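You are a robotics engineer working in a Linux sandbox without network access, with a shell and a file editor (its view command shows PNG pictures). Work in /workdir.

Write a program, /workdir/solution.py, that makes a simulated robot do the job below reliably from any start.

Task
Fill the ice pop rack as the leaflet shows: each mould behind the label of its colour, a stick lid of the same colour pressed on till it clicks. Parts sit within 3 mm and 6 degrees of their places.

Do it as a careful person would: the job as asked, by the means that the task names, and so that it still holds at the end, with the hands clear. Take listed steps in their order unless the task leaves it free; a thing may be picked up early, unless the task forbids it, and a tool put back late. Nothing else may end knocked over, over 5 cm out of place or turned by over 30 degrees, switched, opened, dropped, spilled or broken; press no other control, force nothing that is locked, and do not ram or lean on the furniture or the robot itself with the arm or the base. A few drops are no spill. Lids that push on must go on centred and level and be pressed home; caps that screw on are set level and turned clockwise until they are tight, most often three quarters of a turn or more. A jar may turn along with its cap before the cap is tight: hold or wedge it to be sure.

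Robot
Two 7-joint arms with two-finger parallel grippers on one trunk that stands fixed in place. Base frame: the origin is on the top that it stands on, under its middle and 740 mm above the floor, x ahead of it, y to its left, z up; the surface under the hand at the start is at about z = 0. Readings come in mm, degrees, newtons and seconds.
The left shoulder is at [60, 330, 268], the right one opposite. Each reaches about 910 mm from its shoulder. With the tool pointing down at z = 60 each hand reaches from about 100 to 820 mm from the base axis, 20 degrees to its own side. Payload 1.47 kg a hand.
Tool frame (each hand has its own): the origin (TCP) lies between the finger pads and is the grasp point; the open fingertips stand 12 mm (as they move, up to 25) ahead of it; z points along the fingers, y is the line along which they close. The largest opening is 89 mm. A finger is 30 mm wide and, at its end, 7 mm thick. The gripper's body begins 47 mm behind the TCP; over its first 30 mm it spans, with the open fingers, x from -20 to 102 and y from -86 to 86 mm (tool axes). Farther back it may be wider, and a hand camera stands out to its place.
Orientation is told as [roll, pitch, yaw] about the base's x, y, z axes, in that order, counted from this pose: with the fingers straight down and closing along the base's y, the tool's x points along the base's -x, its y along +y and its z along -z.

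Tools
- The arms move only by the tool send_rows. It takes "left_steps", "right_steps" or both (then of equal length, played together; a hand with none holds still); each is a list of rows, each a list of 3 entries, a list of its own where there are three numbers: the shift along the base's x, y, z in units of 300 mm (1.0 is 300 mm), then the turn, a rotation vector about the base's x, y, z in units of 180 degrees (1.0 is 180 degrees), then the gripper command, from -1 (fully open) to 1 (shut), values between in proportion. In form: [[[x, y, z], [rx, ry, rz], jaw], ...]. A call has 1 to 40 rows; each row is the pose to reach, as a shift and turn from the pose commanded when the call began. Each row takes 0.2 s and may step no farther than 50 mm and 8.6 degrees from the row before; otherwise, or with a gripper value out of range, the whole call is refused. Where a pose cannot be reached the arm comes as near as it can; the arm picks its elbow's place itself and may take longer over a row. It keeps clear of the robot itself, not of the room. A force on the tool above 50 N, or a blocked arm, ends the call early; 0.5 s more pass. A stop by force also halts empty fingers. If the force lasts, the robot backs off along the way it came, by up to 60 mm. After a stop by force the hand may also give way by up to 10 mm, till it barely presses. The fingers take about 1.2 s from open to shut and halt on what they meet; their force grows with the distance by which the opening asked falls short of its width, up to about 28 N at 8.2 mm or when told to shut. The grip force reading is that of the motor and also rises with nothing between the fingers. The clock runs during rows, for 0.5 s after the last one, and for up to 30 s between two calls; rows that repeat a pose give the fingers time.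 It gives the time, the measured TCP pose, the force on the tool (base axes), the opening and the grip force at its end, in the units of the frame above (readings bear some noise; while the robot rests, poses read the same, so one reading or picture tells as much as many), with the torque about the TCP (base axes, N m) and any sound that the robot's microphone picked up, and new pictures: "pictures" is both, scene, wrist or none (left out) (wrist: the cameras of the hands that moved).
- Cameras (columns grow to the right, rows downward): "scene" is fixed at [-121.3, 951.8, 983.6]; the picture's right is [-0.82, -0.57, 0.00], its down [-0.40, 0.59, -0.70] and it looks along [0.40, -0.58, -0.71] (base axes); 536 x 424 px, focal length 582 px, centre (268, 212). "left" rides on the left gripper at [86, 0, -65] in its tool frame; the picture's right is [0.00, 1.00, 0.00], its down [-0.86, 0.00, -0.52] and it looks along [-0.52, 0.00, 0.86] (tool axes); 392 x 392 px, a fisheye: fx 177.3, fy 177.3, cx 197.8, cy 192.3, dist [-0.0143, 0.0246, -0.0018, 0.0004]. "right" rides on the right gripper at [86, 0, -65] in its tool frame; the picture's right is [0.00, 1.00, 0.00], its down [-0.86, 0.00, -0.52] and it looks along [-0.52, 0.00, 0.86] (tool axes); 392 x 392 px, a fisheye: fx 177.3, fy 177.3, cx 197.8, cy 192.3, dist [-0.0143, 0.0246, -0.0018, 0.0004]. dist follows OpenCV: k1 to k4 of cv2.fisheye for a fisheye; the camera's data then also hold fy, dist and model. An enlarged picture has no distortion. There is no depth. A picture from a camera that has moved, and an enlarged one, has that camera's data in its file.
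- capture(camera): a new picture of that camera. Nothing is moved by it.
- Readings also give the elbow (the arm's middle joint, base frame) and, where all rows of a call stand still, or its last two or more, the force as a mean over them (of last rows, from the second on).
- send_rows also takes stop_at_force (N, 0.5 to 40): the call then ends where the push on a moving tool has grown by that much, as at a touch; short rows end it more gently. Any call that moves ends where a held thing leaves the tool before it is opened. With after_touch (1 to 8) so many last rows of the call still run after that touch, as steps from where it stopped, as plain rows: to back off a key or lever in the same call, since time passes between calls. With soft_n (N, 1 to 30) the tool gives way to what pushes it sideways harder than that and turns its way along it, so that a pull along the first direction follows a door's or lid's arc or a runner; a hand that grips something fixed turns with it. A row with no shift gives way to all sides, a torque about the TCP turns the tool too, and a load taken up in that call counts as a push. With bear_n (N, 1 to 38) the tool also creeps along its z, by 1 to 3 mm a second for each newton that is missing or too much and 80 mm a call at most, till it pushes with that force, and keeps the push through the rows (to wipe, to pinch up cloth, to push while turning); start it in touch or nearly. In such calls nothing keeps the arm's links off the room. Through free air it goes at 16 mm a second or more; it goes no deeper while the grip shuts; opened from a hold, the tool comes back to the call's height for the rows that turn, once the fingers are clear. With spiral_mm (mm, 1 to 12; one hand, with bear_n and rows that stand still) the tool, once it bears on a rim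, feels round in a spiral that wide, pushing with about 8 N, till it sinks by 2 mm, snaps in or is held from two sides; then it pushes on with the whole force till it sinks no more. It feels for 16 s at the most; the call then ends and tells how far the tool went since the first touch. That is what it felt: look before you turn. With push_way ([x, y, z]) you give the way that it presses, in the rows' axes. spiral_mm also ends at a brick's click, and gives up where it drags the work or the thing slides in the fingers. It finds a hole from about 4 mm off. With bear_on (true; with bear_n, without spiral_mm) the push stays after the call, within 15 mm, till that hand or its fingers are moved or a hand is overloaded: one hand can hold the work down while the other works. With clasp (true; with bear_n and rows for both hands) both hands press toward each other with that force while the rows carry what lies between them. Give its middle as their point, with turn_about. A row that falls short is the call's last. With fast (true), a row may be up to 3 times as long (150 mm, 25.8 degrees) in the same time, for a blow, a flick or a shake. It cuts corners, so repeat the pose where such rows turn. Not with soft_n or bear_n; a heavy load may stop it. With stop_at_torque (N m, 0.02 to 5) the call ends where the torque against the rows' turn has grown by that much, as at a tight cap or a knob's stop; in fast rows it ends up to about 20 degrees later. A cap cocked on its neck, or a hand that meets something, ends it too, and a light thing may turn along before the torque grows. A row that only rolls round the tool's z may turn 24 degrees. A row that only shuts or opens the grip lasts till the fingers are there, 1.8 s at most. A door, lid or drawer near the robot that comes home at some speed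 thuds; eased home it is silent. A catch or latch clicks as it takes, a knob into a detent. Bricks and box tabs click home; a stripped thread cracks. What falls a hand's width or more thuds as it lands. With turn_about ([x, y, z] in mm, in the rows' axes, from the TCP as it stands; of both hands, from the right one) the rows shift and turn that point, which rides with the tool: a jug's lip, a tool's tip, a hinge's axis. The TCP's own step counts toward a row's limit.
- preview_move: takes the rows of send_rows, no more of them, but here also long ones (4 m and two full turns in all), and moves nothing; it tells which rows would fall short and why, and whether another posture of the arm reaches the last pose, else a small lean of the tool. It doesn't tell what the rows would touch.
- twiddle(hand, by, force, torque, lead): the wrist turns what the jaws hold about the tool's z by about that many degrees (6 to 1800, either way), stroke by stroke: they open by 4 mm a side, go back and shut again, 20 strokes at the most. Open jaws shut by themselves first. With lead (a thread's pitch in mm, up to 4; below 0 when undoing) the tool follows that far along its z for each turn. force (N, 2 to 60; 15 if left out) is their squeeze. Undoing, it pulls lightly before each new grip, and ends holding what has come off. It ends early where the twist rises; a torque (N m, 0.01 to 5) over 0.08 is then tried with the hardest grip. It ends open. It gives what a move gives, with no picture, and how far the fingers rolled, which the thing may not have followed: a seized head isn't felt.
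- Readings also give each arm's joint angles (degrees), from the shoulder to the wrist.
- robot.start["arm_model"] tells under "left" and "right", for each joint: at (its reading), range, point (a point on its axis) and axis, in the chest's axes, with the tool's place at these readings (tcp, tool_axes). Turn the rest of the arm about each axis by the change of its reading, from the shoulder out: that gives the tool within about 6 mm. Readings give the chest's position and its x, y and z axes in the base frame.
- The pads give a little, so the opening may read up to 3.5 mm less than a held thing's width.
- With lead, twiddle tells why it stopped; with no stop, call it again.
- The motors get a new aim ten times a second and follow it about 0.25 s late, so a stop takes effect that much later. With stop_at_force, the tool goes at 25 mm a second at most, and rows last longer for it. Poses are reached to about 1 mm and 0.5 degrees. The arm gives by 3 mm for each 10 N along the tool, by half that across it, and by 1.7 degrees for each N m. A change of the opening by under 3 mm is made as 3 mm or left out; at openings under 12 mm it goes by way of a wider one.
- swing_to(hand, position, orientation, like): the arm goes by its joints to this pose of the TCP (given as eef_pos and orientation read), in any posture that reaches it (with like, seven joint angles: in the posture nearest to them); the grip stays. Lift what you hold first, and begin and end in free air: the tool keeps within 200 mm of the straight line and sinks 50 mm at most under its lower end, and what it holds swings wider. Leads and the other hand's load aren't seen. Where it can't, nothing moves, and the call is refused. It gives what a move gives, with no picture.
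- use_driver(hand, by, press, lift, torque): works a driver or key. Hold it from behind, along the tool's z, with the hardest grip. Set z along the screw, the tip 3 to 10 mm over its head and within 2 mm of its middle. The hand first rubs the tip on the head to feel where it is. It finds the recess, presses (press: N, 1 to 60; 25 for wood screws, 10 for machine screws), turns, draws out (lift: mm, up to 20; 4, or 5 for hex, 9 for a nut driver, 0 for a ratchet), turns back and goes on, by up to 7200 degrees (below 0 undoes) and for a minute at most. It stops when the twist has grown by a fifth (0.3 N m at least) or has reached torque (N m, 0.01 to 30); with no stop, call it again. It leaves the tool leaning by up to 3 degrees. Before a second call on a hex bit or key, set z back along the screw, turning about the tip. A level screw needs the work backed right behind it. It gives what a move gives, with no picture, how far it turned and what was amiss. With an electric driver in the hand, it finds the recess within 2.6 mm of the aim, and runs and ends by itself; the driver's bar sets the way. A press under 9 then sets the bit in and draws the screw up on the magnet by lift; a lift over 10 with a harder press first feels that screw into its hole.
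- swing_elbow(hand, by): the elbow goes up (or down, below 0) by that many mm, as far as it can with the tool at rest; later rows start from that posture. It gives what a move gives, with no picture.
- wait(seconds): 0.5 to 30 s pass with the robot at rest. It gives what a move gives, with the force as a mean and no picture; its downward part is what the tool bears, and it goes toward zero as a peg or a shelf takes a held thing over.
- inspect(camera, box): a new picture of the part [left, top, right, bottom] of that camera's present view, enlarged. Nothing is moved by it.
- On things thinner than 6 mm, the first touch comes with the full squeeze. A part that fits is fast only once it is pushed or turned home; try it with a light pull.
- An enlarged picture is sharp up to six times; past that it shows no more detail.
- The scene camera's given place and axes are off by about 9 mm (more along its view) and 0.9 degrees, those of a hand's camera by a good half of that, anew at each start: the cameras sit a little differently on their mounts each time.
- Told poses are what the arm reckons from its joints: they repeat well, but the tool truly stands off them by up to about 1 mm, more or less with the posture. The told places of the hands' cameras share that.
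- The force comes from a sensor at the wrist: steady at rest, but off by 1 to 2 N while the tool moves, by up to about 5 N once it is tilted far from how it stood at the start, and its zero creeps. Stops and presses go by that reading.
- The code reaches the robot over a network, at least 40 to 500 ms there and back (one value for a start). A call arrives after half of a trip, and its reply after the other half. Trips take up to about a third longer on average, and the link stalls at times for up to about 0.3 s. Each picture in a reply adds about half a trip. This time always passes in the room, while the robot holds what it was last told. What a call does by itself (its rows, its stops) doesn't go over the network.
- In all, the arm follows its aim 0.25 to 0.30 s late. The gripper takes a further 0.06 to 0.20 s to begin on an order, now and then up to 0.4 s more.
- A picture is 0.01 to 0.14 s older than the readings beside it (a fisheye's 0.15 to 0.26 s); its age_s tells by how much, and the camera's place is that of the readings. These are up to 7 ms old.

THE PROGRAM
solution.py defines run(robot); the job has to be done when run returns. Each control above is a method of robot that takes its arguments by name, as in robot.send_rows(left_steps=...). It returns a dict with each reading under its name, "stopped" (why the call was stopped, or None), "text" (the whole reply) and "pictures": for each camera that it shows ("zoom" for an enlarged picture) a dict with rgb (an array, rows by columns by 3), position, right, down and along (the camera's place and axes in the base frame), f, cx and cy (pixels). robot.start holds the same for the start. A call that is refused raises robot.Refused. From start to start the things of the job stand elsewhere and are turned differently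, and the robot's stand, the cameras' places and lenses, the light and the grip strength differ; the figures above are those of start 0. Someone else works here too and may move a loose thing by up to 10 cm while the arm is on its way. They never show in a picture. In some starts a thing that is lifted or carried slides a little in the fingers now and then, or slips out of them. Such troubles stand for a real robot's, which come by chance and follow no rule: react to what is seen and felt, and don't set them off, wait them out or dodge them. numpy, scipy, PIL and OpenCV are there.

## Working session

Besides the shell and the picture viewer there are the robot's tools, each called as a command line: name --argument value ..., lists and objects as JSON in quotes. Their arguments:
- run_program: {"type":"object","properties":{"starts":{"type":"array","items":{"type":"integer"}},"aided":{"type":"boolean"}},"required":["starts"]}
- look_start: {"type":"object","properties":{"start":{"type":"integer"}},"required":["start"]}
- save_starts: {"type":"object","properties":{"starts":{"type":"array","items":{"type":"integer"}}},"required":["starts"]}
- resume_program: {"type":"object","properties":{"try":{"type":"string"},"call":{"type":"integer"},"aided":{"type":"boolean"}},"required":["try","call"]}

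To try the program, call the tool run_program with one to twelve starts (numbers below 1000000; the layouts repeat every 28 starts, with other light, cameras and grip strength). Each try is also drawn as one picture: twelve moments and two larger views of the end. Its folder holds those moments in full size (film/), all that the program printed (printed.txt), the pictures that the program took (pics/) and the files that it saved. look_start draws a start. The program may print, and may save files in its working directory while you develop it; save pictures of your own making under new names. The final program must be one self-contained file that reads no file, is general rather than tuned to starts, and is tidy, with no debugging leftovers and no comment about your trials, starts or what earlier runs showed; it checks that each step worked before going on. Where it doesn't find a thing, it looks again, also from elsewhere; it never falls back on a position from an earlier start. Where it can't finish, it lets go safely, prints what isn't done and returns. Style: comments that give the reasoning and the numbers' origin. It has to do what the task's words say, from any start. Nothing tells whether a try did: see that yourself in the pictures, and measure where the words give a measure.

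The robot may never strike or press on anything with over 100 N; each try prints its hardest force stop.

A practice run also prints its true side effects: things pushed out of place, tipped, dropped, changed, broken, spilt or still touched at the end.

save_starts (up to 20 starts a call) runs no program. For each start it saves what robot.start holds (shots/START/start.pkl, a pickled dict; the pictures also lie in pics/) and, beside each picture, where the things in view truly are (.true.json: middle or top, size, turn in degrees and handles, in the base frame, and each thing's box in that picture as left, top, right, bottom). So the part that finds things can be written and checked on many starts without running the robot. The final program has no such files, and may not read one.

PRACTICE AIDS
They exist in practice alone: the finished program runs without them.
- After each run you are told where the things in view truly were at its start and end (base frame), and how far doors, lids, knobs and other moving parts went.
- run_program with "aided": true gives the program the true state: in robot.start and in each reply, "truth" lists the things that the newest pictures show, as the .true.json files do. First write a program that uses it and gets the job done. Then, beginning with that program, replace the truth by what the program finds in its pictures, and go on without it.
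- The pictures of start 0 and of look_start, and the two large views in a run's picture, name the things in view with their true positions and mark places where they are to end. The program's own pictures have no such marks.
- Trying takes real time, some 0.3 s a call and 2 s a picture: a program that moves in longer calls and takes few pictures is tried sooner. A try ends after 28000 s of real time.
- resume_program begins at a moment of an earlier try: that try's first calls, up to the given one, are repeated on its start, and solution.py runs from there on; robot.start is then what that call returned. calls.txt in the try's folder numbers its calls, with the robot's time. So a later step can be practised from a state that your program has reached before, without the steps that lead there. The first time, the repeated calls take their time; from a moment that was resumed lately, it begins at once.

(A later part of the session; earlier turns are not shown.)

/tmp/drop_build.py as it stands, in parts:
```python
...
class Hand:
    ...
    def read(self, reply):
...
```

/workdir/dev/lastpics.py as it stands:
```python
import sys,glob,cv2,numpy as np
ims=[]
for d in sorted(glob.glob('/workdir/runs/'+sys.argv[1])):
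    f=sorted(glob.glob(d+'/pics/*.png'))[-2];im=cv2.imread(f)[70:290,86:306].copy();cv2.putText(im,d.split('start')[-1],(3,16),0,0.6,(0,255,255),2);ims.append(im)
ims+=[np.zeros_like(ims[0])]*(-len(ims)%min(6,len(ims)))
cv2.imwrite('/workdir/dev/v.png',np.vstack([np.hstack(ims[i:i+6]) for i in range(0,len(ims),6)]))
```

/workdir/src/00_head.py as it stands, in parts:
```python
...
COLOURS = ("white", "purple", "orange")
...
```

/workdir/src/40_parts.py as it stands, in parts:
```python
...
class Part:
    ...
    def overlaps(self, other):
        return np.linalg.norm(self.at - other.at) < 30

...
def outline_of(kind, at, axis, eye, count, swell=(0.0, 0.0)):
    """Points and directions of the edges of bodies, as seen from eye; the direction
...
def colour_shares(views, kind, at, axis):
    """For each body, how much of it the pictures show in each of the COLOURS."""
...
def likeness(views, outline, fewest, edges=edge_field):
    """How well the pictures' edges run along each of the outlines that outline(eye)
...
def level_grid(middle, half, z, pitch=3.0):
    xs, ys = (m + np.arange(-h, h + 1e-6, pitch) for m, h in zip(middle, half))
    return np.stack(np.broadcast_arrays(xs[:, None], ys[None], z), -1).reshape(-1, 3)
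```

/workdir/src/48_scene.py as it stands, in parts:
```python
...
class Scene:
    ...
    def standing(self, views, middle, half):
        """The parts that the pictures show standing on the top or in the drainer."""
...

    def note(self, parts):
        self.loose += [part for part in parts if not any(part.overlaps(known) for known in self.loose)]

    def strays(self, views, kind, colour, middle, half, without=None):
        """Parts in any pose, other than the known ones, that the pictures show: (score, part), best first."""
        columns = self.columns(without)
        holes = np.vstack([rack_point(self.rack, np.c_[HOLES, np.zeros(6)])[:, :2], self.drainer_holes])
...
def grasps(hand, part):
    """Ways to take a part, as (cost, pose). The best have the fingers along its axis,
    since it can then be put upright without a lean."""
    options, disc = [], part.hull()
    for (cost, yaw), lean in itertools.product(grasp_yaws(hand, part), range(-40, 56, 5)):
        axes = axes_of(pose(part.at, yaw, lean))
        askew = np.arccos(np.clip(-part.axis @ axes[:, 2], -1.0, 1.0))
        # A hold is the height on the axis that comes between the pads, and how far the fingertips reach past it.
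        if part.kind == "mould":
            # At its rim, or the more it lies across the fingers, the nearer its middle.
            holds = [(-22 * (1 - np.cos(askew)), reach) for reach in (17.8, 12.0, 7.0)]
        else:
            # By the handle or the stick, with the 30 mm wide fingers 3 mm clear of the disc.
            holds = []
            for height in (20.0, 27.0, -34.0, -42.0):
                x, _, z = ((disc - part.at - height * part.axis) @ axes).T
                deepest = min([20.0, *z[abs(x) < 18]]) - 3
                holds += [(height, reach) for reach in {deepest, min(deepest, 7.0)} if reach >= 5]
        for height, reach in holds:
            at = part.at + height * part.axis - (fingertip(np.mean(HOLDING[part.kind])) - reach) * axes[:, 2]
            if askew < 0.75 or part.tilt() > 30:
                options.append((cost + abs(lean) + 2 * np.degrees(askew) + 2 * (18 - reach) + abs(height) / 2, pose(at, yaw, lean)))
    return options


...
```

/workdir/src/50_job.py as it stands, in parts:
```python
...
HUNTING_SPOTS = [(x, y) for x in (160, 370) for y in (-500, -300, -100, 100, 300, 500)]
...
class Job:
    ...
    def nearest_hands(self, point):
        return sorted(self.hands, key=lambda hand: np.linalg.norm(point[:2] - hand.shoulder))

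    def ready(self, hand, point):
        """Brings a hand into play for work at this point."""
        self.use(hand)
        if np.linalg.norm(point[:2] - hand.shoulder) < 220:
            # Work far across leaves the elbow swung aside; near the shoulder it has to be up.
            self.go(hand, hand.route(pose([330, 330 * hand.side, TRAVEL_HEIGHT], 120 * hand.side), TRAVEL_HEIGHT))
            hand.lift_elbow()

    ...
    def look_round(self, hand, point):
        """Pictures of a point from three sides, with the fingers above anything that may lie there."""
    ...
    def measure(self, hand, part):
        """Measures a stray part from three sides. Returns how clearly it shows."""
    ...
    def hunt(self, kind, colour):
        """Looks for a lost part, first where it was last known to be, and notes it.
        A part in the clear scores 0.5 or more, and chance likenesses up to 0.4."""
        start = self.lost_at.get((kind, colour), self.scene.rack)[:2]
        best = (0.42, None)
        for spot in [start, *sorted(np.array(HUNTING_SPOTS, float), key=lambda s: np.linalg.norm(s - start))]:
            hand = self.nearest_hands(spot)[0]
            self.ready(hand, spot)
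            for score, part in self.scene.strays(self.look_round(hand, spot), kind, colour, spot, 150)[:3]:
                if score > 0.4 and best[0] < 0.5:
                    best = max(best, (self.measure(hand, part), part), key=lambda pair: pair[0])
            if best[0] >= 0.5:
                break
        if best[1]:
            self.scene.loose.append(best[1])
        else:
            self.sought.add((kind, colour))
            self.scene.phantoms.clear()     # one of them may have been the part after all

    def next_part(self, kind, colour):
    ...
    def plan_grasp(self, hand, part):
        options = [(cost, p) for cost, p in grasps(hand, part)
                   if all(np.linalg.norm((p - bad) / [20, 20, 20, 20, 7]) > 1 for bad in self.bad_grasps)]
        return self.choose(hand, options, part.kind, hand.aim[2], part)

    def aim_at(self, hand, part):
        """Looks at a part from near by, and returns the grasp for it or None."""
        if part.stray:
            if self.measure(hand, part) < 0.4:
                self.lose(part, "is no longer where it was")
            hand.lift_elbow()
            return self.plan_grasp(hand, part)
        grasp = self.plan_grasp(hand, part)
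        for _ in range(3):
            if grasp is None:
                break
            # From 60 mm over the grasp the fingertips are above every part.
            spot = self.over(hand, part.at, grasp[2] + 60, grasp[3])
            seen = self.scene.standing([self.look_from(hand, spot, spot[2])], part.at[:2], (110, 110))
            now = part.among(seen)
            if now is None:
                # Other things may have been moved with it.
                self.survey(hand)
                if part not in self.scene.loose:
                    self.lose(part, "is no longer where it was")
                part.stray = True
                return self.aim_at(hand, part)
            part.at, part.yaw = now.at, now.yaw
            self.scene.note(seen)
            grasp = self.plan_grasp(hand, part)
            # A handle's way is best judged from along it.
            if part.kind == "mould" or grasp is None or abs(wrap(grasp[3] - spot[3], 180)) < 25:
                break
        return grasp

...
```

```bash
cd /workdir && cp -r src /tmp/src_0700 && python3 - <<'E'
def sub(f,a,b):
    s=open(f).read();assert s.count(a)==1,(f,a,s.count(a));open(f,'w').write(s.replace(a,b))
J='src/50_job.py';S='src/48_scene.py'
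sub(J,'''        if part.kind == "mould":
            return colour_shares([hand.view], "mould", part.at, part.axis)[COLOURS.index(part.colour)] > 0.5
        # A disc in its place scores 0.5 or more, and one that is 8 mm off under 0.4.
        spots = level_grid(part.at[:2], (1.5, 1.5), part.at[2], 1.5)
        return likeness([hand.view], lambda eye: outline_of("lid", spots, part.axis + 0 * spots, eye, 28), 6).max() > 0.42
''','''        # A rim or a disc in its place scores 0.5 or more, and one that is 10 mm off under 0.4.
        spots = level_grid(part.at[:2], (1.5, 1.5), part.at[2], 1.5)
        axes = part.axis + 0 * spots
        return likeness([hand.view], lambda eye: outline_of(part.kind, spots, axes, eye, 28), 6).max() > 0.42
''')
sub(J,'''            self.scene.note(seen)
            grasp = self.plan_grasp(hand, part)
''','''            # From one picture the kind of a neighbour is unsure; like stands beside like.
            self.scene.note([other for other in seen if other.kind == part.kind])
            grasp = self.plan_grasp(hand, part)
''')
sub(J,'''        """Looks for a lost part, first where it was last known to be, and notes it.
        A part in the clear scores 0.5 or more, and chance likenesses up to 0.4."""
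        start = self.lost_at.get((kind, colour), self.scene.rack)[:2]
        best = (0.42, None)
        for spot in [start, *sorted(np.array(HUNTING_SPOTS, float), key=lambda s: np.linalg.norm(s - start))]:
            hand = self.nearest_hands(spot)[0]
            self.ready(hand, spot)
            for score, part in self.scene.strays(self.look_round(hand, spot), kind, colour, spot, 150)[:3]:
                if score > 0.4 and best[0] < 0.5:
                    best = max(best, (self.measure(hand, part), part), key=lambda pair: pair[0])
            if best[0] >= 0.5:
                break
        if best[1]:
            self.scene.loose.append(best[1])
        else:
            self.sought.add((kind, colour))
            self.scene.phantoms.clear()     # one of them may have been the part after all
''','''        """Looks for a missing part, first where it was last known to be or else among its kind, and
        notes it. A fallen part in the clear scores 0.5 or more, and chance likenesses up to 0.4."""
        scene, best = self.scene, (0.42, None)
        fellows = [part.at for part in scene.loose if part.kind == kind] or [scene.rack]
        start = self.lost_at.get((kind, colour), np.mean(fellows, 0))[:2]
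        for spot in [start, *sorted(np.array(HUNTING_SPOTS, float), key=lambda s: np.linalg.norm(s - start))]:
            hand = self.nearest_hands(spot)[0]
            self.ready(hand, spot)
            views = self.look_round(hand, spot)
            if any((part.kind, part.colour) == (kind, colour) for part in scene.note(scene.standing(views, spot, (200, 200)))):
                return
            for score, part in scene.strays(views, kind, colour, spot, 150)[:3]:
                if score > 0.4 and best[0] < 0.5:
                    best = max(best, (self.measure(hand, part), part), key=lambda pair: pair[0])
            if best[0] >= 0.5:
                break
        if best[1]:
            scene.loose.append(best[1])
        else:
            self.sought.add((kind, colour))
            scene.phantoms.clear()      # one of them may have been the part after all
''')
sub(S,'''    def note(self, parts):
        self.loose += [part for part in parts if not any(part.overlaps(known) for known in self.loose)]
''','''    def note(self, parts):
        """Adds those of these parts that are new, and returns them."""
        new = [part for part in parts if not any(part.overlaps(known) for known in self.loose)]
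        self.loose += new
        return new
''')
E
dev/mk.sh; cat dev/sum.py dev/endchk.py dev/drop.py
```

```text
1527 solution.py
# compact summary of runs
import sys,glob,os,re,pickle,numpy as np
for d in sorted(glob.glob('/workdir/runs/'+sys.argv[1])):
    if not os.path.exists(d+'/notes.txt'): print(d,'no notes');continue
    L=open(d+'/notes.txt').read().split('\n');out=[]
    for l in L:
        w=l.split(' ',1)
        if len(w)<2: continue
        i,t=w
        if t.startswith('PRINT'):
            t=t[6:].replace('; trying again','').replace('; the commanded pose is now the measured one','')
            t=re.sub(r'the (l|r)\w+ hand stopped: (stopped in row \d+ \(\w+ hand\): )?',r'\1:',t).replace('INJECTED the held thing left the tool','DROP').replace('the held thing left the tool','SLIP')
            out.append(f'{i} {t[:60]}')
        elif t.startswith('measured'):
            m=re.match(r'measured the (\w)\w+ (\w)\w+ \[(.*?)\] \[(.*?)\] (.*)',t);a=np.array(m[4].split(),float)
            s=f"{m[1]}{m[2]}{np.array(m[3].split(),float).round().astype(int).tolist()}t{np.degrees(np.arccos(np.clip(a[2],-1,1))):.0f} {m[5]}".replace(', ',',')
            if len(sys.argv)>2: out.append(s)
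        elif t.startswith('lay') and len(sys.argv)>2: out.append('lay')
    tb=[l for l in open(d+'/printed.txt') if 'Error' in l]
    print(os.path.basename(d)[4:],'|',' | '.join(out),*tb)
# end state from the logged truth of the last pictures (aided runs)
from off import *
for R in runs(sys.argv[1]):
    T={}
    for n,k,r,st in R.log[-9:]:
        for t in r.get('truth',[]):
            if 'mould' in t['name'] or 'lid' in t['name']: T[(t['name'],tuple(np.round((np.array(t['centre'][:2])-R.thing('rack')[0]['centre'][:2])/39)))]=t
    rk=np.array(R.thing('rack')[0]['centre'][:2]);worst=[0,0,0,0];n=0
    for (name,cell),t in T.items():
        c=np.array(t['centre']);good=abs(cell[0])==1 and cell[1]=={'w':2,'p':0,'o':-2}[name[0]];n+=good
        e=[np.linalg.norm(c[:2]-rk-39*np.array(cell)),abs(c[2]-(43 if 'mould' in name else 74)),t['tilt'],abs(wrap(t['yaw']-90,180)) if 'lid' in name else 0]
        worst=np.maximum(worst,e)
    print(R.d,n,'of',len(T),'xy,z,tilt,yaw',np.round(worst,1))

# ===== dev: injected drops =====
import random as _rd
_rng = _rd.Random()
_orig_move, _orig_adv = Hand.move, Job.advance
_armed, _plan, _count = [None], [None], [0]
def _move(self, path, **k):
    fr = _sys._getframe(1)
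    where = fr.f_back.f_code.co_name if fr.f_code.co_name == 'go' else ''
    if _armed[0] is not None and (where == 'insert' and k.get('look') and _armed[0] >= 0 or where == 'lift' and _armed[0] < 0):
        frac, _armed[0] = _armed[0] % 1, None
        real = self.robot.send_rows
        class R:
            def send_rows(s, **o):
                key = self.name + '_steps'; rows = o[key]; n = max(1, int(frac * (len(rows) - 3)))
                jaw = 1 - 2 * (self.gap + 9) / 89
                real(**{key: rows[:n] + [[r[0], r[1], jaw] for r in (rows + 3 * rows[-1:])[n:n + 3]]})
                r = dict(real(**{key: [[[0, 0, 0], [0, 0, 0], 1.0]]})); r['stopped'] = 'INJECTED the held thing left the tool'; return r
        keep, self.robot = self.robot, R()
        try: return _orig_move(self, path, **k)
        finally: self.robot = keep
    return _orig_move(self, path, **k)
Hand.move = _move
def _adv(self, part, number):
    if _plan[0] is None:
        _rng.seed(int(self.scene.rack[1] * 1000))
        _plan[0] = {('mould', n) for n in _rng.sample(range(6), NM)} | {('lid', n) for n in _rng.sample(range(6), NL)}
    _armed[0] = None
    if (part.kind, number) in _plan[0]:
        _plan[0].discard((part.kind, number)); _armed[0] = _rng.uniform(-0.2, 1)
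    return _orig_adv(self, part, number)
Job.advance = _adv
NM, NL = 2, 3
```

run_program --starts '[71,73,65,56,55,74,76,52,60,61,62,63]'

```text
start 71: the program ran to its end; ended at 626 s after 265 calls; force stops 0; side effects: none; picture: runs/023_start71/film.png
truly, at the start (base frame, mm): white ice pop mould middle [348.0, 372.0, 34.0], turned -103.0 degrees; white ice pop mould middle [201.0, 474.0, 34.0], turned -98.0 degrees; purple ice pop mould middle [247.0, 309.0, 34.0], turned -103.0 degrees; purple ice pop mould middle [328.0, 300.0, 34.0], turned -59.0 degrees; orange ice pop mould middle [213.0, 405.0, 34.0], turned -103.0 degrees; orange ice pop mould middle [295.0, 475.0, 34.0], turned -62.0 degrees; white stick lid middle [242.0, -240.0, 51.0], turned -67.0 degrees; white stick lid middle [261.0, -91.0, 51.0], turned -67.0 degrees; purple stick lid middle [311.0, -211.0, 51.0], turned -67.0 degrees; purple stick lid middle [217.0, -180.0, 51.0], turned -67.0 degrees; orange stick lid middle [192.0, -120.0, 51.0], turned -67.0 degrees; orange stick lid middle [286.0, -151.0, 51.0], turned -67.0 degrees; leaflet middle [572.0, 141.0, 133.0], turned -73.0 degrees; stick drainer middle [251.0, -166.0, 27.0], turned -67.0 degrees; ice pop rack middle [310.0, 100.0, 25.0], turned -90.0 degrees
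truly, at the end (base frame, mm): white ice pop mould middle [348.0, 178.0, 43.0], turned -106.0 degrees; white ice pop mould middle [270.0, 178.0, 43.0], turned -106.0 degrees; purple ice pop mould middle [271.0, 100.0, 43.0], turned -135.0 degrees; purple ice pop mould middle [349.0, 100.0, 43.0], turned -62.0 degrees; orange ice pop mould middle [271.0, 22.0, 43.0], turned 163.0 degrees; orange ice pop mould middle [349.0, 22.0, 43.0], turned -67.0 degrees; white stick lid middle [348.0, 178.0, 74.0], turned -90.0 degrees; orange stick lid middle [271.0, 22.0, 74.0], turned -91.0 degrees; orange stick lid middle [349.0, 22.0, 74.0], turned -90.0 degrees; stick drainer middle [250.0, -166.0, 27.0], turned -67.0 degrees
all done: six moulds are in place with their lids clicked on

start 73: the program ran to its end; ended at 681 s after 281 calls; force stops 0; side effects: none; picture: runs/023_start73/film.png
truly, at the start (base frame, mm): white ice pop mould middle [350.0, 373.0, 34.0], turned 110.0 degrees; white ice pop mould middle [171.0, 413.0, 34.0], turned -84.0 degrees; purple ice pop mould middle [251.0, 269.0, 34.0], turned -59.0 degrees; purple ice pop mould middle [348.0, 282.0, 34.0], turned -102.0 degrees; orange ice pop mould middle [153.0, 263.0, 34.0], turned -100.0 degrees; orange ice pop mould middle [264.0, 491.0, 34.0], turned -92.0 degrees; white stick lid middle [109.0, -211.0, 51.0], turned -98.0 degrees; white stick lid middle [201.0, -93.0, 51.0], turned -98.0 degrees; purple stick lid middle [183.0, -221.0, 51.0], turned -98.0 degrees; purple stick lid middle [118.0, -147.0, 51.0], turned -98.0 degrees; orange stick lid middle [127.0, -82.0, 51.0], turned -98.0 degrees; orange stick lid middle [192.0, -157.0, 51.0], turned -98.0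 degrees; leaflet middle [537.0, 122.0, 133.0], turned -103.0 degrees; ice pop rack middle [260.0, 100.0, 25.0], turned -90.0 degrees; stick drainer middle [155.0, -152.0, 27.0], turned -98.0 degrees
truly, at the end (base frame, mm): white ice pop mould middle [299.0, 177.0, 43.0], turned 115.0 degrees; white ice pop mould middle [222.0, 178.0, 43.0], turned -171.0 degrees; purple ice pop mould middle [220.0, 99.0, 43.0], turned -90.0 degrees; purple ice pop mould middle [299.0, 100.0, 43.0], turned -94.0 degrees; orange ice pop mould middle [221.0, 22.0, 43.0], turned -160.0 degrees; orange ice pop mould middle [299.0, 23.0, 43.0], turned -97.0 degrees; white stick lid middle [222.0, 178.0, 74.0], turned -90.0 degrees; white stick lid middle [299.0, 177.0, 74.0], turned -90.0 degrees; purple stick lid middle [220.0, 99.0, 74.0], turned -90.0 degrees; purple stick lid middle [299.0, 100.0, 74.0], turned -90.0 degrees; orange stick lid middle [299.0, 23.0, 74.0], turned -90.0 degrees; orange stick lid middle [221.0, 22.0, 74.0], turned -90.0 degrees; stick drainer middle [155.0, -152.0, 27.0], turned -98.0 degrees
all done: six moulds are in place with their lids clicked on

start 65: the program ran to its end; ended at 1067 s after 455 calls; force stops 0; side effects: none; picture: runs/023_start65/film.png
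truly, at the start (base frame, mm): white ice pop mould middle [488.0, 283.0, 34.0], turned -86.0 degrees; white ice pop mould middle [187.0, 400.0, 34.0], turned -71.0 degrees; purple ice pop mould middle [219.0, 265.0, 34.0], turned -103.0 degrees; purple ice pop mould middle [418.0, 292.0, 34.0], turned -103.0 degrees; orange ice pop mould middle [391.0, 384.0, 34.0], turned -55.0 degrees; orange ice pop mould middle [290.0, 434.0, 34.0], turned -70.0 degrees; white stick lid middle [325.0, -244.0, 51.0], turned -81.0 degrees; white stick lid middle [379.0, -103.0, 51.0], turned -81.0 degrees; purple stick lid middle [399.0, -232.0, 51.0], turned -81.0 degrees; purple stick lid middle [315.0, -179.0, 51.0], turned -81.0 degrees; orange stick lid middle [305.0, -115.0, 51.0], turned -81.0 degrees; orange stick lid middle [389.0, -168.0, 51.0], turned -81.0 degrees; ice pop rack middle [310.0, 100.0, 25.0], turned -90.0 degrees; leaflet middle [627.0, 120.0, 133.0], turned -90.0 degrees; stick drainer middle [352.0, -174.0, 27.0], turned -81.0 degrees
truly, at the end (base frame, mm): white ice pop mould middle [348.0, 178.0, 43.0], turned -127.0 degrees; white ice pop mould middle [271.0, 178.0, 43.0], turned 162.0 degrees; purple ice pop mould middle [270.0, 100.0, 43.0], turned 77.0 degrees; purple ice pop mould middle [349.0, 100.0, 43.0], turned -102.0 degrees; orange ice pop mould middle [348.0, 21.0, 43.0], turned -61.0 degrees; orange ice pop mould middle [271.0, 21.0, 43.0], turned -66.0 degrees; white stick lid middle [348.0, 178.0, 74.0], turned -90.0 degrees; white stick lid middle [271.0, 178.0, 74.0], turned -90.0 degrees; purple stick lid middle [349.0, 100.0, 74.0], turned -90.0 degrees; purple stick lid middle [270.0, 100.0, 74.0], turned -90.0 degrees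; orange stick lid middle [348.0, 21.0, 74.0], turned -90.0 degrees; orange stick lid middle [271.0, 21.0, 74.0], turned -90.0 degrees; stick drainer middle [352.0, -174.0, 27.0], turned -81.0 degrees
the left hand stopped: stopped in row 9 (left hand): the force on the tool changed by as much as was asked; the commanded pose now lies on the row's l
the white mould is no longer where it was; trying again
the white mould doesn't sit in its place; trying again
the left hand stopped: stopped in row 18 (left hand): the held thing left the tool; the commanded pose is now the measured one; trying again
all done: six moulds are in place with their lids clicked on

start 56: the program ran to its end; ended at 653 s after 280 calls; force stops 0; side effects: none; picture: runs/023_start56/film.png
truly, at the start (base frame, mm): white ice pop mould middle [446.0, 453.0, 34.0], turned -86.0 degrees; white ice pop mould middle [170.0, 384.0, 34.0], turned -80.0 degrees; purple ice pop mould middle [297.0, 326.0, 34.0], turned -2.0 degrees; purple ice pop mould middle [431.0, 371.0, 34.0], turned -82.0 degrees; orange ice pop mould middle [286.0, 421.0, 34.0], turned -53.0 degrees; orange ice pop mould middle [361.0, 467.0, 34.0], turned -97.0 degrees; white stick lid middle [388.0, -238.0, 51.0], turned -65.0 degrees; white stick lid middle [400.0, -89.0, 51.0], turned -65.0 degrees; purple stick lid middle [455.0, -206.0, 51.0], turned -65.0 degrees; purple stick lid middle [360.0, -180.0, 51.0], turned -65.0 degrees; orange stick lid middle [332.0, -121.0, 51.0], turned -65.0 degrees; orange stick lid middle [428.0, -148.0, 51.0], turned -65.0 degrees; stick drainer middle [394.0, -164.0, 27.0], turned -65.0 degrees; ice pop rack middle [310.0, 150.0, 25.0], turned -90.0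 degrees; leaflet middle [575.0, 185.0, 133.0], turned -91.0 degrees
truly, at the end (base frame, mm): white ice pop mould middle [348.0, 227.0, 43.0], turned -89.0 degrees; white ice pop mould middle [270.0, 229.0, 43.0], turned 164.0 degrees; purple ice pop mould middle [271.0, 149.0, 43.0], turned 8.0 degrees; purple ice pop mould middle [349.0, 149.0, 43.0], turned -81.0 degrees; orange ice pop mould middle [271.0, 72.0, 43.0], turned -48.0 degrees; orange ice pop mould middle [348.0, 72.0, 43.0], turned -92.0 degrees; white stick lid middle [348.0, 227.0, 74.0], turned -90.0 degrees; white stick lid middle [270.0, 229.0, 74.0], turned -90.0 degrees; purple stick lid middle [271.0, 149.0, 74.0], turned -90.0 degrees; purple stick lid middle [349.0, 149.0, 74.0], turned -90.0 degrees; orange stick lid middle [348.0, 72.0, 74.0], turned -90.0 degrees; orange stick lid middle [271.0, 72.0, 74.0], turned -89.0 degrees; stick drainer middle [395.0, -163.0, 27.0], turned -65.0 degrees; ice pop rack middle [310.0, 150.0, 25.0], turned -90.0 degrees
all done: six moulds are in place with their lids clicked on

start 55: the program ran to its end; ended at 650 s after 295 calls; force stops 0; side effects: none; picture: runs/023_start55/film.png
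truly, at the start (base frame, mm): white ice pop mould middle [463.0, 272.0, 34.0], turned -77.0 degrees; white ice pop mould middle [176.0, 368.0, 34.0], turned -76.0 degrees; purple ice pop mould middle [244.0, 296.0, 34.0], turned -89.0 degrees; purple ice pop mould middle [365.0, 275.0, 34.0], turned -58.0 degrees; orange ice pop mould middle [385.0, 351.0, 34.0], turned -61.0 degrees; orange ice pop mould middle [391.0, 484.0, 34.0], turned -88.0 degrees; white stick lid middle [212.0, -228.0, 51.0], turned -87.0 degrees; white stick lid middle [281.0, -95.0, 51.0], turned -87.0 degrees; purple stick lid middle [287.0, -225.0, 51.0], turned -87.0 degrees; purple stick lid middle [209.0, -163.0, 51.0], turned -87.0 degrees; orange stick lid middle [206.0, -98.0, 51.0], turned -87.0 degrees; orange stick lid middle [284.0, -160.0, 51.0], turned -87.0 degrees; stick drainer middle [246.0, -162.0, 27.0], turned -87.0 degrees; ice pop rack middle [310.0, 100.0, 25.0], turned -90.0 degrees; leaflet middle [672.0, 202.0, 133.0], turned -83.0 degrees
truly, at the end (base frame, mm): white ice pop mould middle [349.0, 177.0, 43.0], turned -74.0 degrees; white ice pop mould middle [271.0, 178.0, 43.0], turned 179.0 degrees; purple ice pop mould middle [271.0, 99.0, 43.0], turned -125.0 degrees; purple ice pop mould middle [348.0, 100.0, 43.0], turned -58.0 degrees; orange ice pop mould middle [349.0, 22.0, 43.0], turned -68.0 degrees; orange ice pop mould middle [271.0, 22.0, 43.0], turned -92.0 degrees; white stick lid middle [271.0, 178.0, 74.0], turned -90.0 degrees; white stick lid middle [349.0, 177.0, 74.0], turned -90.0 degrees; purple stick lid middle [348.0, 100.0, 74.0], turned -89.0 degrees; purple stick lid middle [271.0, 99.0, 74.0], turned -90.0 degrees; orange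 stick lid middle [271.0, 22.0, 74.0], turned -89.0 degrees; orange stick lid middle [349.0, 22.0, 74.0], turned -89.0 degrees; stick drainer middle [246.0, -162.0, 27.0], turned -87.0 degrees
the orange mould isn't between the fingers; trying again
the orange mould is no longer where it was; trying again
all done: six moulds are in place with their lids clicked on

start 74: the program ran to its end; ended at 616 s after 268 calls; force stops 0; side effects: none; picture: runs/023_start74/film.png
truly, at the start (base frame, mm): white ice pop mould middle [404.0, 251.0, 34.0], turned -96.0 degrees; white ice pop mould middle [244.0, 414.0, 34.0], turned -88.0 degrees; purple ice pop mould middle [112.0, 121.0, 34.0], turned -129.0 degrees; purple ice pop mould middle [248.0, 242.0, 34.0], turned -126.0 degrees; orange ice pop mould middle [164.0, 233.0, 34.0], turned 101.0 degrees; orange ice pop mould middle [331.0, 378.0, 34.0], turned -85.0 degrees; white stick lid middle [191.0, -263.0, 51.0], turned -121.0 degrees; white stick lid middle [322.0, -190.0, 51.0], turned -121.0 degrees; purple stick lid middle [255.0, -301.0, 51.0], turned -121.0 degrees; purple stick lid middle [224.0, -207.0, 51.0], turned -121.0 degrees; orange stick lid middle [258.0, -151.0, 51.0], turned -121.0 degrees; orange stick lid middle [289.0, -246.0, 51.0], turned -121.0 degrees; stick drainer middle [256.0, -226.0, 27.0], turned -121.0 degrees; ice pop rack middle [260.0, 50.0, 25.0], turned -90.0 degrees; leaflet middle [600.0, 53.0, 133.0], turned -86.0 degrees
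truly, at the end (base frame, mm): white ice pop mould middle [299.0, 128.0, 43.0], turned -90.0 degrees; white ice pop mould middle [221.0, 127.0, 43.0], turned -75.0 degrees; purple ice pop mould middle [298.0, 50.0, 43.0], turned -132.0 degrees; purple ice pop mould middle [220.0, 50.0, 43.0], turned -131.0 degrees; orange ice pop mould middle [221.0, -28.0, 43.0], turned 54.0 degrees; orange ice pop mould middle [298.0, -28.0, 43.0], turned -84.0 degrees; white stick lid middle [221.0, 127.0, 74.0], turned -90.0 degrees; white stick lid middle [299.0, 128.0, 74.0], turned -90.0 degrees; purple stick lid middle [220.0, 50.0, 74.0], turned -90.0 degrees; purple stick lid middle [298.0, 50.0, 74.0], turned -90.0 degrees; orange stick lid middle [298.0, -28.0, 74.0], turned -90.0 degrees; orange stick lid middle [221.0, -28.0, 74.0], turned -90.0 degrees; stick drainer middle [256.0, -226.0, 27.0], turned -121.0 degrees
all done: six moulds are in place with their lids clicked on

start 76: the program ran to its end; ended at 546 s after 261 calls; force stops 0; side effects: none; picture: runs/023_start76/film.png
truly, at the start (base frame, mm): white ice pop mould middle [377.0, 285.0, 34.0], turned -83.0 degrees; white ice pop mould middle [196.0, 256.0, 34.0], turned -122.0 degrees; purple ice pop mould middle [222.0, 180.0, 34.0], turned -97.0 degrees; purple ice pop mould middle [348.0, 200.0, 34.0], turned 24.0 degrees; orange ice pop mould middle [294.0, 325.0, 34.0], turned -108.0 degrees; orange ice pop mould middle [307.0, 402.0, 34.0], turned -98.0 degrees; white stick lid middle [331.0, -339.0, 51.0], turned -64.0 degrees; white stick lid middle [342.0, -190.0, 51.0], turned -64.0 degrees; purple stick lid middle [398.0, -307.0, 51.0], turned -64.0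 degrees; purple stick lid middle [303.0, -281.0, 51.0], turned -64.0 degrees; orange stick lid middle [275.0, -222.0, 51.0], turned -64.0 degrees; orange stick lid middle [370.0, -248.0, 51.0], turned -64.0 degrees; stick drainer middle [337.0, -264.0, 27.0], turned -64.0 degrees; ice pop rack middle [310.0, 0.0, 25.0], turned -90.0 degrees; leaflet middle [626.0, 1.0, 133.0], turned -110.0 degrees
truly, at the end (base frame, mm): white ice pop mould middle [349.0, 78.0, 43.0], turned -78.0 degrees; white ice pop mould middle [271.0, 78.0, 43.0], turned -158.0 degrees; purple ice pop mould middle [271.0, 0.0, 43.0], turned -95.0 degrees; purple ice pop mould middle [349.0, 0.0, 43.0], turned 24.0 degrees; orange ice pop mould middle [270.0, -78.0, 43.0], turned -108.0 degrees; orange ice pop mould middle [348.0, -77.0, 43.0], turned -103.0 degrees; white stick lid middle [271.0, 78.0, 74.0], turned -90.0 degrees; white stick lid middle [349.0, 78.0, 74.0], turned -90.0 degrees; purple stick lid middle [271.0, 0.0, 74.0], turned -90.0 degrees; orange stick lid middle [270.0, -78.0, 74.0], turned -90.0 degrees; orange stick lid middle [348.0, -77.0, 74.0], turned -90.0 degrees; stick drainer middle [337.0, -264.0, 27.0], turned -65.0 degrees
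all done: six moulds are in place with their lids clicked on

start 52: the program ran to its end; ended at 678 s after 277 calls; force stops 0; side effects: none; picture: runs/023_start52/film.png
truly, at the start (base frame, mm): white ice pop mould middle [444.0, 270.0, 34.0], turned -97.0 degrees; white ice pop mould middle [189.0, 376.0, 34.0], turned -74.0 degrees; purple ice pop mould middle [285.0, 302.0, 34.0], turned -61.0 degrees; purple ice pop mould middle [365.0, 293.0, 34.0], turned -119.0 degrees; orange ice pop mould middle [186.0, 295.0, 34.0], turned 149.0 degrees; orange ice pop mould middle [312.0, 504.0, 34.0], turned -121.0 degrees; white stick lid middle [264.0, -299.0, 51.0], turned -58.0 degrees; white stick lid middle [259.0, -149.0, 51.0], turned -58.0 degrees; purple stick lid middle [327.0, -260.0, 51.0], turned -58.0 degrees; purple stick lid middle [229.0, -244.0, 51.0], turned -58.0 degrees; orange stick lid middle [195.0, -189.0, 51.0], turned -58.0 degrees; orange stick lid middle [293.0, -204.0, 51.0], turned -58.0 degrees; leaflet middle [630.0, 167.0, 133.0], turned -78.0 degrees; ice pop rack middle [310.0, 100.0, 25.0], turned -90.0 degrees; stick drainer middle [261.0, -224.0, 27.0], turned -58.0 degrees
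truly, at the end (base frame, mm): white ice pop mould middle [349.0, 177.0, 43.0], turned -100.0 degrees; white ice pop mould middle [271.0, 178.0, 43.0], turned -157.0 degrees; purple ice pop mould middle [271.0, 100.0, 43.0], turned -57.0 degrees; purple ice pop mould middle [349.0, 100.0, 43.0], turned -124.0 degrees; orange ice pop mould middle [271.0, 22.0, 43.0], turned 106.0 degrees; orange ice pop mould middle [349.0, 21.0, 43.0], turned -111.0 degrees; white stick lid middle [349.0, 177.0, 74.0], turned -89.0 degrees; stick drainer middle [261.0, -224.0, 27.0], turned -58.0 degrees
all done: six moulds are in place with their lids clicked on

start 60: the program ran to its end; ended at 584 s after 268 calls; force stops 0; side effects: none; picture: runs/023_start60/film.png
truly, at the start (base frame, mm): white ice pop mould middle [412.0, 365.0, 34.0], turned -86.0 degrees; white ice pop mould middle [215.0, 355.0, 34.0], turned -3.0 degrees; purple ice pop mould middle [287.0, 265.0, 34.0], turned -81.0 degrees; purple ice pop mould middle [412.0, 285.0, 34.0], turned -52.0 degrees; orange ice pop mould middle [301.0, 334.0, 34.0], turned -87.0 degrees; orange ice pop mould middle [415.0, 470.0, 34.0], turned -123.0 degrees; white stick lid middle [194.0, -271.0, 51.0], turned -86.0 degrees; white stick lid middle [258.0, -135.0, 51.0], turned -86.0 degrees; purple stick lid middle [268.0, -265.0, 51.0], turned -86.0 degrees; purple stick lid middle [188.0, -206.0, 51.0], turned -86.0 degrees; orange stick lid middle [183.0, -141.0, 51.0], turned -86.0 degrees; orange stick lid middle [263.0, -200.0, 51.0], turned -86.0 degrees; ice pop rack middle [310.0, 100.0, 25.0], turned -90.0 degrees; leaflet middle [612.0, 23.0, 133.0], turned -88.0 degrees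; stick drainer middle [226.0, -203.0, 27.0], turned -86.0 degrees
truly, at the end (base frame, mm): white ice pop mould middle [348.0, 177.0, 43.0], turned -92.0 degrees; white ice pop mould middle [271.0, 177.0, 43.0], turned -76.0 degrees; purple ice pop mould middle [271.0, 100.0, 43.0], turned -86.0 degrees; purple ice pop mould middle [349.0, 100.0, 43.0], turned -44.0 degrees; orange ice pop mould middle [271.0, 21.0, 43.0], turned -84.0 degrees; orange ice pop mould middle [349.0, 22.0, 43.0], turned -122.0 degrees; white stick lid middle [271.0, 177.0, 74.0], turned -90.0 degrees; white stick lid middle [348.0, 177.0, 74.0], turned -91.0 degrees; purple stick lid middle [349.0, 100.0, 74.0], turned -91.0 degrees; purple stick lid middle [271.0, 100.0, 74.0], turned -90.0 degrees; orange stick lid middle [271.0, 21.0, 74.0], turned -90.0 degrees; orange stick lid middle [349.0, 22.0, 74.0], turned -91.0 degrees; stick drainer middle [226.0, -203.0, 27.0], turned -85.0 degrees
all done: six moulds are in place with their lids clicked on

start 61: the program ran to its end; ended at 953 s after 356 calls; force stops 0; side effects: none; picture: runs/023_start61/film.png
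truly, at the start (base frame, mm): white ice pop mould middle [395.0, 251.0, 34.0], turned -102.0 degrees; white ice pop mould middle [244.0, 308.0, 34.0], turned 143.0 degrees; purple ice pop mould middle [200.0, 147.0, 34.0], turned -97.0 degrees; purple ice pop mould middle [341.0, 116.0, 34.0], turned -68.0 degrees; orange ice pop mould middle [222.0, 220.0, 34.0], turned -106.0 degrees; orange ice pop mould middle [305.0, 213.0, 34.0], turned -71.0 degrees; white stick lid middle [262.0, -387.0, 51.0], turned -112.0 degrees; white stick lid middle [380.0, -295.0, 51.0], turned -112.0 degrees; purple stick lid middle [331.0, -415.0, 51.0], turned -112.0 degrees; purple stick lid middle [286.0, -327.0, 51.0], turned -112.0 degrees; orange stick lid middle [310.0, -267.0, 51.0], turned -112.0 degrees; orange stick lid middle [355.0, -355.0, 51.0], turned -112.0 degrees; stick drainer middle [321.0, -341.0, 27.0], turned -112.0 degrees; leaflet middle [549.0, -61.0, 133.0], turned -92.0 degrees; ice pop rack middle [260.0, -50.0, 25.0], turned -90.0 degrees
truly, at the end (base frame, mm): white ice pop mould middle [299.0, 29.0, 43.0], turned -104.0 degrees; white ice pop mould middle [220.0, 28.0, 43.0], turned 104.0 degrees; purple ice pop mould middle [221.0, -50.0, 43.0], turned -92.0 degrees; purple ice pop mould middle [299.0, -50.0, 43.0], turned -73.0 degrees; orange ice pop mould middle [221.0, -128.0, 43.0], turned -146.0 degrees; orange ice pop mould middle [299.0, -127.0, 43.0], turned -70.0 degrees; white stick lid middle [220.0, 28.0, 74.0], turned -90.0 degrees; white stick lid middle [299.0, 29.0, 74.0], turned -90.0 degrees; purple stick lid middle [299.0, -50.0, 74.0], turned -90.0 degrees; purple stick lid middle [221.0, -50.0, 74.0], turned -90.0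 degrees; orange stick lid middle [221.0, -128.0, 74.0], turned -90.0 degrees; orange stick lid middle [299.0, -127.0, 74.0], turned -90.0 degrees; stick drainer middle [320.0, -341.0, 27.0], turned -112.0 degrees
the left hand stopped: stopped in row 17 (left hand): the held thing left the tool; the commanded pose is now the measured one; trying again
the fingers are 0.0 mm apart and don't hold the orange mould; trying again
all done: six moulds are in place with their lids clicked on

start 62: the program ran to its end; ended at 559 s after 260 calls; force stops 0; side effects: none; picture: runs/023_start62/film.png
truly, at the start (base frame, mm): white ice pop mould middle [458.0, 226.0, 34.0], turned 20.0 degrees; white ice pop mould middle [268.0, 353.0, 34.0], turned -94.0 degrees; purple ice pop mould middle [186.0, 52.0, 34.0], turned -105.0 degrees; purple ice pop mould middle [308.0, 139.0, 34.0], turned -115.0 degrees; orange ice pop mould middle [244.0, 239.0, 34.0], turned -134.0 degrees; orange ice pop mould middle [366.0, 268.0, 34.0], turned -113.0 degrees; white stick lid middle [300.0, -379.0, 51.0], turned -101.0 degrees; white stick lid middle [399.0, -266.0, 51.0], turned -101.0 degrees; purple stick lid middle [374.0, -394.0, 51.0], turned -101.0 degrees; purple stick lid middle [313.0, -315.0, 51.0], turned -101.0 degrees; orange stick lid middle [326.0, -251.0, 51.0], turned -101.0 degrees; orange stick lid middle [386.0, -330.0, 51.0], turned -101.0 degrees; stick drainer middle [350.0, -323.0, 27.0], turned -101.0 degrees; leaflet middle [605.0, -61.0, 133.0], turned -75.0 degrees; ice pop rack middle [310.0, -50.0, 25.0], turned -90.0 degrees
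truly, at the end (base frame, mm): white ice pop mould middle [349.0, 28.0, 43.0], turned 20.0 degrees; white ice pop mould middle [271.0, 28.0, 43.0], turned -75.0 degrees; purple ice pop mould middle [272.0, -50.0, 43.0], turned -44.0 degrees; purple ice pop mould middle [348.0, -51.0, 43.0], turned -117.0 degrees; orange ice pop mould middle [271.0, -128.0, 43.0], turned -142.0 degrees; orange ice pop mould middle [349.0, -127.0, 43.0], turned -105.0 degrees; white stick lid middle [271.0, 28.0, 74.0], turned -90.0 degrees; white stick lid middle [349.0, 28.0, 74.0], turned -90.0 degrees; purple stick lid middle [348.0, -51.0, 74.0], turned -90.0 degrees; purple stick lid middle [272.0, -50.0, 74.0], turned -90.0 degrees; orange stick lid middle [271.0, -128.0, 74.0], turned -90.0 degrees; orange stick lid middle [349.0, -127.0, 74.0], turned -90.0 degrees; stick drainer middle [349.0, -323.0, 27.0], turned -101.0 degrees
all done: six moulds are in place with their lids clicked on

start 63: the program ran to its end; ended at 581 s after 262 calls; force stops 0; side effects: none; picture: runs/023_start63/film.png
truly, at the start (base frame, mm): white ice pop mould middle [353.0, 283.0, 34.0], turned -86.0 degrees; white ice pop mould middle [282.0, 393.0, 34.0], turned -94.0 degrees; purple ice pop mould middle [205.0, 208.0, 34.0], turned -112.0 degrees; purple ice pop mould middle [279.0, 178.0, 34.0], turned -78.0 degrees; orange ice pop mould middle [199.0, 289.0, 34.0], turned -80.0 degrees; orange ice pop mould middle [442.0, 362.0, 34.0], turned -80.0 degrees; white stick lid middle [386.0, -366.0, 51.0], turned -76.0 degrees; white stick lid middle [426.0, -221.0, 51.0], turned -76.0 degrees; purple stick lid middle [459.0, -347.0, 51.0], turned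 -76.0 degrees; purple stick lid middle [370.0, -303.0, 51.0], turned -76.0 degrees; orange stick lid middle [354.0, -240.0, 51.0], turned -76.0 degrees; orange stick lid middle [442.0, -284.0, 51.0], turned -76.0 degrees; stick drainer middle [406.0, -294.0, 27.0], turned -76.0 degrees; leaflet middle [528.0, 95.0, 133.0], turned -89.0 degrees; ice pop rack middle [310.0, 0.0, 25.0], turned -90.0 degrees
truly, at the end (base frame, mm): white ice pop mould middle [349.0, 78.0, 43.0], turned -84.0 degrees; white ice pop mould middle [271.0, 78.0, 43.0], turned -89.0 degrees; purple ice pop mould middle [270.0, 0.0, 43.0], turned -144.0 degrees; purple ice pop mould middle [348.0, 0.0, 43.0], turned -74.0 degrees; orange ice pop mould middle [271.0, -78.0, 43.0], turned -148.0 degrees; orange ice pop mould middle [349.0, -78.0, 43.0], turned -86.0 degrees; white stick lid middle [349.0, 78.0, 74.0], turned -90.0 degrees; white stick lid middle [271.0, 78.0, 74.0], turned -90.0 degrees; purple stick lid middle [270.0, 0.0, 74.0], turned -90.0 degrees; purple stick lid middle [348.0, 0.0, 74.0], turned -89.0 degrees; orange stick lid middle [349.0, -78.0, 74.0], turned -89.0 degrees; orange stick lid middle [271.0, -78.0, 74.0], turned -90.0 degrees; stick drainer middle [404.0, -294.0, 27.0], turned -76.0 degrees
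all done: six moulds are in place with their lids clicked on
```

```bash
cd /workdir && grep -v "rack \[\|  seen\| held \|'insert', 'advance'\] stopped" runs/023_start65/notes.txt | cut -c1-190 | sed 's/np.float64//g' | head -70
```

```text
#3 rack search 0.85 [309.  95.   0.]
#18 labels ['white', 'purple', 'orange'] [((352.3573913574219, -173.4721221923828, 9.0470609664917), array([ 73.59464264, 101.10870361]), 53.7)]
#23 grasp the white mould [487.1 283.   73.1 132.9   0. ]
#26 gap 41.7
#33 touch 2.2 [ 0.  -0.2  0.2] 41.7
#35 in place mould 0 1 white 0.77 0.96 [-0.4  0.9  0. ]
#39 grasp the purple mould [419.1 291.5  73.1  86.4   0. ]
#42 gap 41.7
#49 touch 1.5 [-0.3 -0.3  0.3] 41.7
#51 in place mould 1 1 purple 0.91 0.71 [-0.4  0.1  0. ]
#55 grasp the orange mould [391.2 383.9  73.1  96.7   0. ]
#58 gap 42.1
#65 touch 1.6 [0.1 0.  0.7] 42.1
#67 in place mould 2 1 orange 0.92 0.77 [-0.1 -0.6 -0. ]
#73 grasp the white mould [187.7 399.5  72.2 212.9 -15. ]
#75    t=203.8 ['go', 'pick'] stopped in row 9 (left hand): the force on the tool changed by as much 
#75 PRINT the left hand stopped: stopped in row 9 (left hand): the force on the tool changed by as much as was asked; the commanded pose now lies on the row's line, as far along as the tool 
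#93 PRINT the white mould is no longer where it was; trying again
#107 grasp the white mould [145.3 426.8  71.4 216.3 -20. ]
#110 gap 41.0
#117 touch 45.7 [-0.5 -0.9  0.5] 41.0
#122 touch 39.8 [-0.6 -0.8  1.6] 40.6
#127 touch 12.8 [-1.  -1.3  3.3] 40.6
#129 in place mould 3 1 nothing
#135 in place mould 3 3 nothing
#135 PRINT the white mould doesn't sit in its place; trying again
#149 strays mould white [270. 181.] [((0.53), [269.0, 146.0, 70.0], 86), ((0.43), [303.0, 22.0, 76.0], 146), ((0.42), [350.0, 179.0, 49.0], 169)]
#156 strays mould white [270. 180.] [((0.55), [268.0, 146.0, 70.0], 86), ((0.28), [229.0, 171.0, 25.0], 92)]
#156 measured the white mould [269.7 146.5  69.7] [-0.   -1.    0.07] 0.55
#163 strays mould white [270. 180.] [((0.55), [269.0, 147.0, 71.0], 86), ((0.33), [316.0, 213.0, 68.0], 62), ((0.28), [228.0, 180.0, 24.0], 91)]
#163 measured the white mould [269.5 146.3  69.8] [-0.01 -1.    0.07] 0.55
#165 grasp the white mould [269.5 144.8  83.1  89.4 -35. ]
#168 gap 41.0
#169 lay [351.5 323.1  70.3  86.1  51.4] [0. 0. 1.]
#172    t=461.1 ['lay_down', 'advance'] stopped in row 11 (left hand): the force on the tool changed by as muc 
#172 touch 1.0 [ 2.   1.5 -1.5] 41.0
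#181 strays mould white [351. 310.] [((0.62), [352.0, 310.0, 70.0], 1)]
#181 measured the white mould [351.  310.   68.8] [-0. -0.  1.] 0.62
#183 grasp the white mould [351.  310.   74.9  96.1   0. ]
#187 gap 42.1
#194 touch 3.1 [0.1 0.1 0.2] 42.1
#196 in place mould 3 1 white 0.7 0.91 [-0.6  2.1  0. ]
#202 grasp the purple mould [219.3 263.   72.7 132.9 -10. ]
#205 gap 42.1
#225 strays mould purple [220. 263.] [((0.62), [168.0, 336.0, 21.0], 87), ((0.55), [348.0, 104.0, 64.0], 134), ((0.38), [341.0, 107.0, 73.0], 60)]
#232 strays mould purple [187. 309.] [((0.62), [167.0, 335.0, 22.0], 89)]
#232 measured the purple mould [166.4 335.2  21.6] [-0.61  0.79  0.07] 0.62
#241 strays mould purple [187. 309.] [((0.6), [167.0, 335.0, 20.0], 89), ((0.19), [190.0, 329.0, 22.0], 82)]
#241 measured the purple mould [166.7 335.3  20.8] [-0.6   0.8   0.08] 0.6
#243 grasp the purple mould [188.8 305.9  33.9 306.9  25. ]
#246 gap 39.8
#247 lay [347.5 273.3  36.1 266.1  24.6] [0.07 1.   0.07]
#250    t=657.7 ['lay_down', 'advance'] stopped in row 11 (left hand): the force on the tool changed by as muc 
#250 touch -1.6 [-0.8 -0.9  0.7] 39.4
#259 strays mould purple [348. 277.] [((0.63), [351.0, 310.0, 20.0], 86)]
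#259 measured the purple mould [352.2 309.5  18.6] [0.05 1.   0.03] 0.63
#261 grasp the purple mould [352.  304.5  33.6  86.9  25. ]
#264 gap 41.0
#265 lay [351.2 326.6  66.7 266.1 -55. ] [-0.01 -0.14  0.99]
#269    t=707.3 ['lay_down', 'advance'] stopped in row 11 (left hand): the force on the tool changed by as muc 
#269 touch -1.3 [ 1.9  2.6 -1.4] 41.0
#278 strays mould purple [351. 315.] [((0.7), [351.0, 319.0, 66.0], 1)]
#278 measured the purple mould [351.1 319.2  66. ] [0. 0. 1.] 0.7
#280 grasp the purple mould [351.1 319.2  72.1  89.3   0. ]
#283 gap 41.3
#290 touch -5.8 [ 0.1  0.  -0.1] 37.4
#292 in place mould 4 1 purple 0.86 0.7 [-0. -1. -0.]
#296 grasp the orange mould [289.9 432.4  73.1  86.6   0. ]
#299 gap 41.7
#307 touch 0.6 [ 0.1 -0.2  0.1] 41.7
```

```bash
cd /workdir && grep -v "rack \[\|  seen\|'insert', 'advance'\] stopped" runs/023_start61/notes.txt | cut -c1-190 | sed 's/np.float64//g' | head -64; python3 dev/lastpics.py '023_*'
```

```text
#3 rack search 0.61 [255. -52.   0.]
#18 labels ['white', 'purple', 'orange'] [((320.05145263671875, -341.33892822265625, 68.06695556640625), array([101.47293854,  73.58405304]), 53.7)]
#23 grasp the white mould [394.3 251.6  73.1  89.5   0. ]
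#26 gap 41.2
#29 held [-1.5  0. ] 0.86 1.0 [1.5 0.2 3.6] [-0.  0. -1.]
#30 held [0. 0.] 0.84 0.95 [2.3 0.2 3. ] [-0.  0. -1.]
#33 touch 3.2 [0.  0.4 0.2] 41.2
#35 in place mould 0 1 white 0.71 0.7 [0.3 2.  0. ]
#39 grasp the purple mould [340.6 115.2  73.1  94.5   0. ]
#42 gap 40.8
#45 held [ 0. -3.] 0.8 0.97 [-0.6  0.2  5.3] [-0.01 -0.   -1.  ]
#46 held [ 0. -3.] 0.79 0.89 [-1.   0.   5.6] [-0.01  0.   -1.  ]
#49 touch 0.1 [-0.3  0.1  0.3] 40.8
#51 in place mould 1 1 purple 0.94 0.84 [ 0.  -0.7 -0. ]
#55 grasp the orange mould [304.6 212.7  73.1  88.5   0. ]
#58 gap 41.2
#61 held [0. 0.] 0.86 0.98 [0.  0.2 5.2] [-0.01  0.   -1.  ]
#62 held [ 0. -3.] 0.88 1.0 [-0.6  0.2  6.1] [-0.01 -0.   -1.  ]
#65 touch 0.5 [0.  0.  0.3] 41.2
#67 in place mould 2 1 orange 0.94 0.87 [-0.6 -1.  -0. ]
#73 grasp the white mould [244.1 306.4  72.7 129.7 -10. ]
#76 gap 41.2
#79 held [0. 0.] 0.8 0.98 [-0.9  0.5  7.1] [-0.18 -0.   -0.98]
#80 held [0. 0.] 0.79 0.94 [-1.5  0.6  7.1] [-0.19 -0.   -0.98]
#81 held [0. 0.] 0.77 0.95 [-1.9  0.5  7.8] [-0.19 -0.   -0.98]
#84 touch -0.5 [0.  0.4 0.2] 40.8
#86 in place mould 3 1 white 0.64 0.71 [-1.   1.3  0. ]
#90 grasp the purple mould [199.6 147.   73.1  84.7   0. ]
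#93 gap 42.0
#96 held [-1.5  0. ] 0.79 0.96 [-0.1  0.2  5.9] [-0.01  0.   -1.  ]
#97 held [0. 0.] 0.75 0.95 [-0.2  0.2  5.7] [-0.01  0.   -1.  ]
#100 touch 1.0 [-0.1  0.1  0.5] 42.0
#102 in place mould 4 1 purple 0.93 0.69 [ 0.6 -0.5 -0. ]
#108 grasp the orange mould [221.5 218.3  73.  111.   -5. ]
#111 gap 41.5
#113    t=327.7 ['go', 'lift'] stopped in row 17 (left hand): the held thing left the tool; the comma 
#113 PRINT the left hand stopped: stopped in row 17 (left hand): the held thing left the tool; the commanded pose is now the measured one; trying again
#131 strays mould orange [222. 219.] [((0.7), [261.0, 303.0, 21.0], 89)]
#138 strays mould orange [247. 273.] [((0.69), [261.0, 304.0, 23.0], 85)]
#138 measured the orange mould [261.5 303.3  22. ] [0.42 0.9  0.05] 0.69
#147 strays mould orange [247. 273.] [((0.69), [261.0, 304.0, 23.0], 85)]
#147 measured the orange mould [261.2 303.   22.1] [0.42 0.9  0.05] 0.69
#151 grasp the orange mould [263.9 308.7  33.8  64.9  45. ]
#155 gap 41.5
#156 lay [319.1 183.6  74.8  32.5 -42.1] [-0.  0.  1.]
#159    t=469.5 ['lay_down', 'advance'] stopped in row 10 (left hand): the force on the tool changed by as muc 
#159 touch 1.1 [-0.4  0.1  0.6] 41.5
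#168 strays mould orange [329. 190.] [((0.71), [330.0, 191.0, 67.0], 1)]
#168 measured the orange mould [330.7 191.1  65.6] [-0.  0.  1.] 0.71
#170 grasp the orange mould [330.7 191.1  71.7  89.4   0. ]
#174 gap 0.0
#174 PRINT the fingers are 0.0 mm apart and don't hold the orange mould; trying again
#191 strays mould orange [331. 191.] [((0.73), [280.0, 134.0, 66.0], 3)]
#191 measured the orange mould [279.3 134.4  66. ] [-0. -0.  1.] 0.73
#193 grasp the orange mould [279.3 134.4  72.1  92.2   0. ]
#196 gap 42.0
#199 held [-1.5  0. ] 0.88 1.0 [0.  0.2 5.1] [-0.01 -0.   -1.  ]
#200 held [ 0. -3.] 0.89 1.0 [-0.4  0.3  5.8] [-0.01 -0.   -1.  ]
#203 touch 0.1 [-0.5 -0.2  0.2] 42.0
#205 in place mould 5 1 orange 0.93 0.79 [-0.2 -1.4 -0. ]
#210 grasp the orange lid [ 354.8 -355.1   85.9 -111.     0. ]
#213 gap 7.2
#216 held [1.5 0. ] 0.69 0.9 [-0.4 -0.1 27.5] [ 0. -0. -1.]
#217 held [-1.5  0. ] 0.75 0.87 [-0.5 -0.1 27.6] [ 0. -0. -1.]
```

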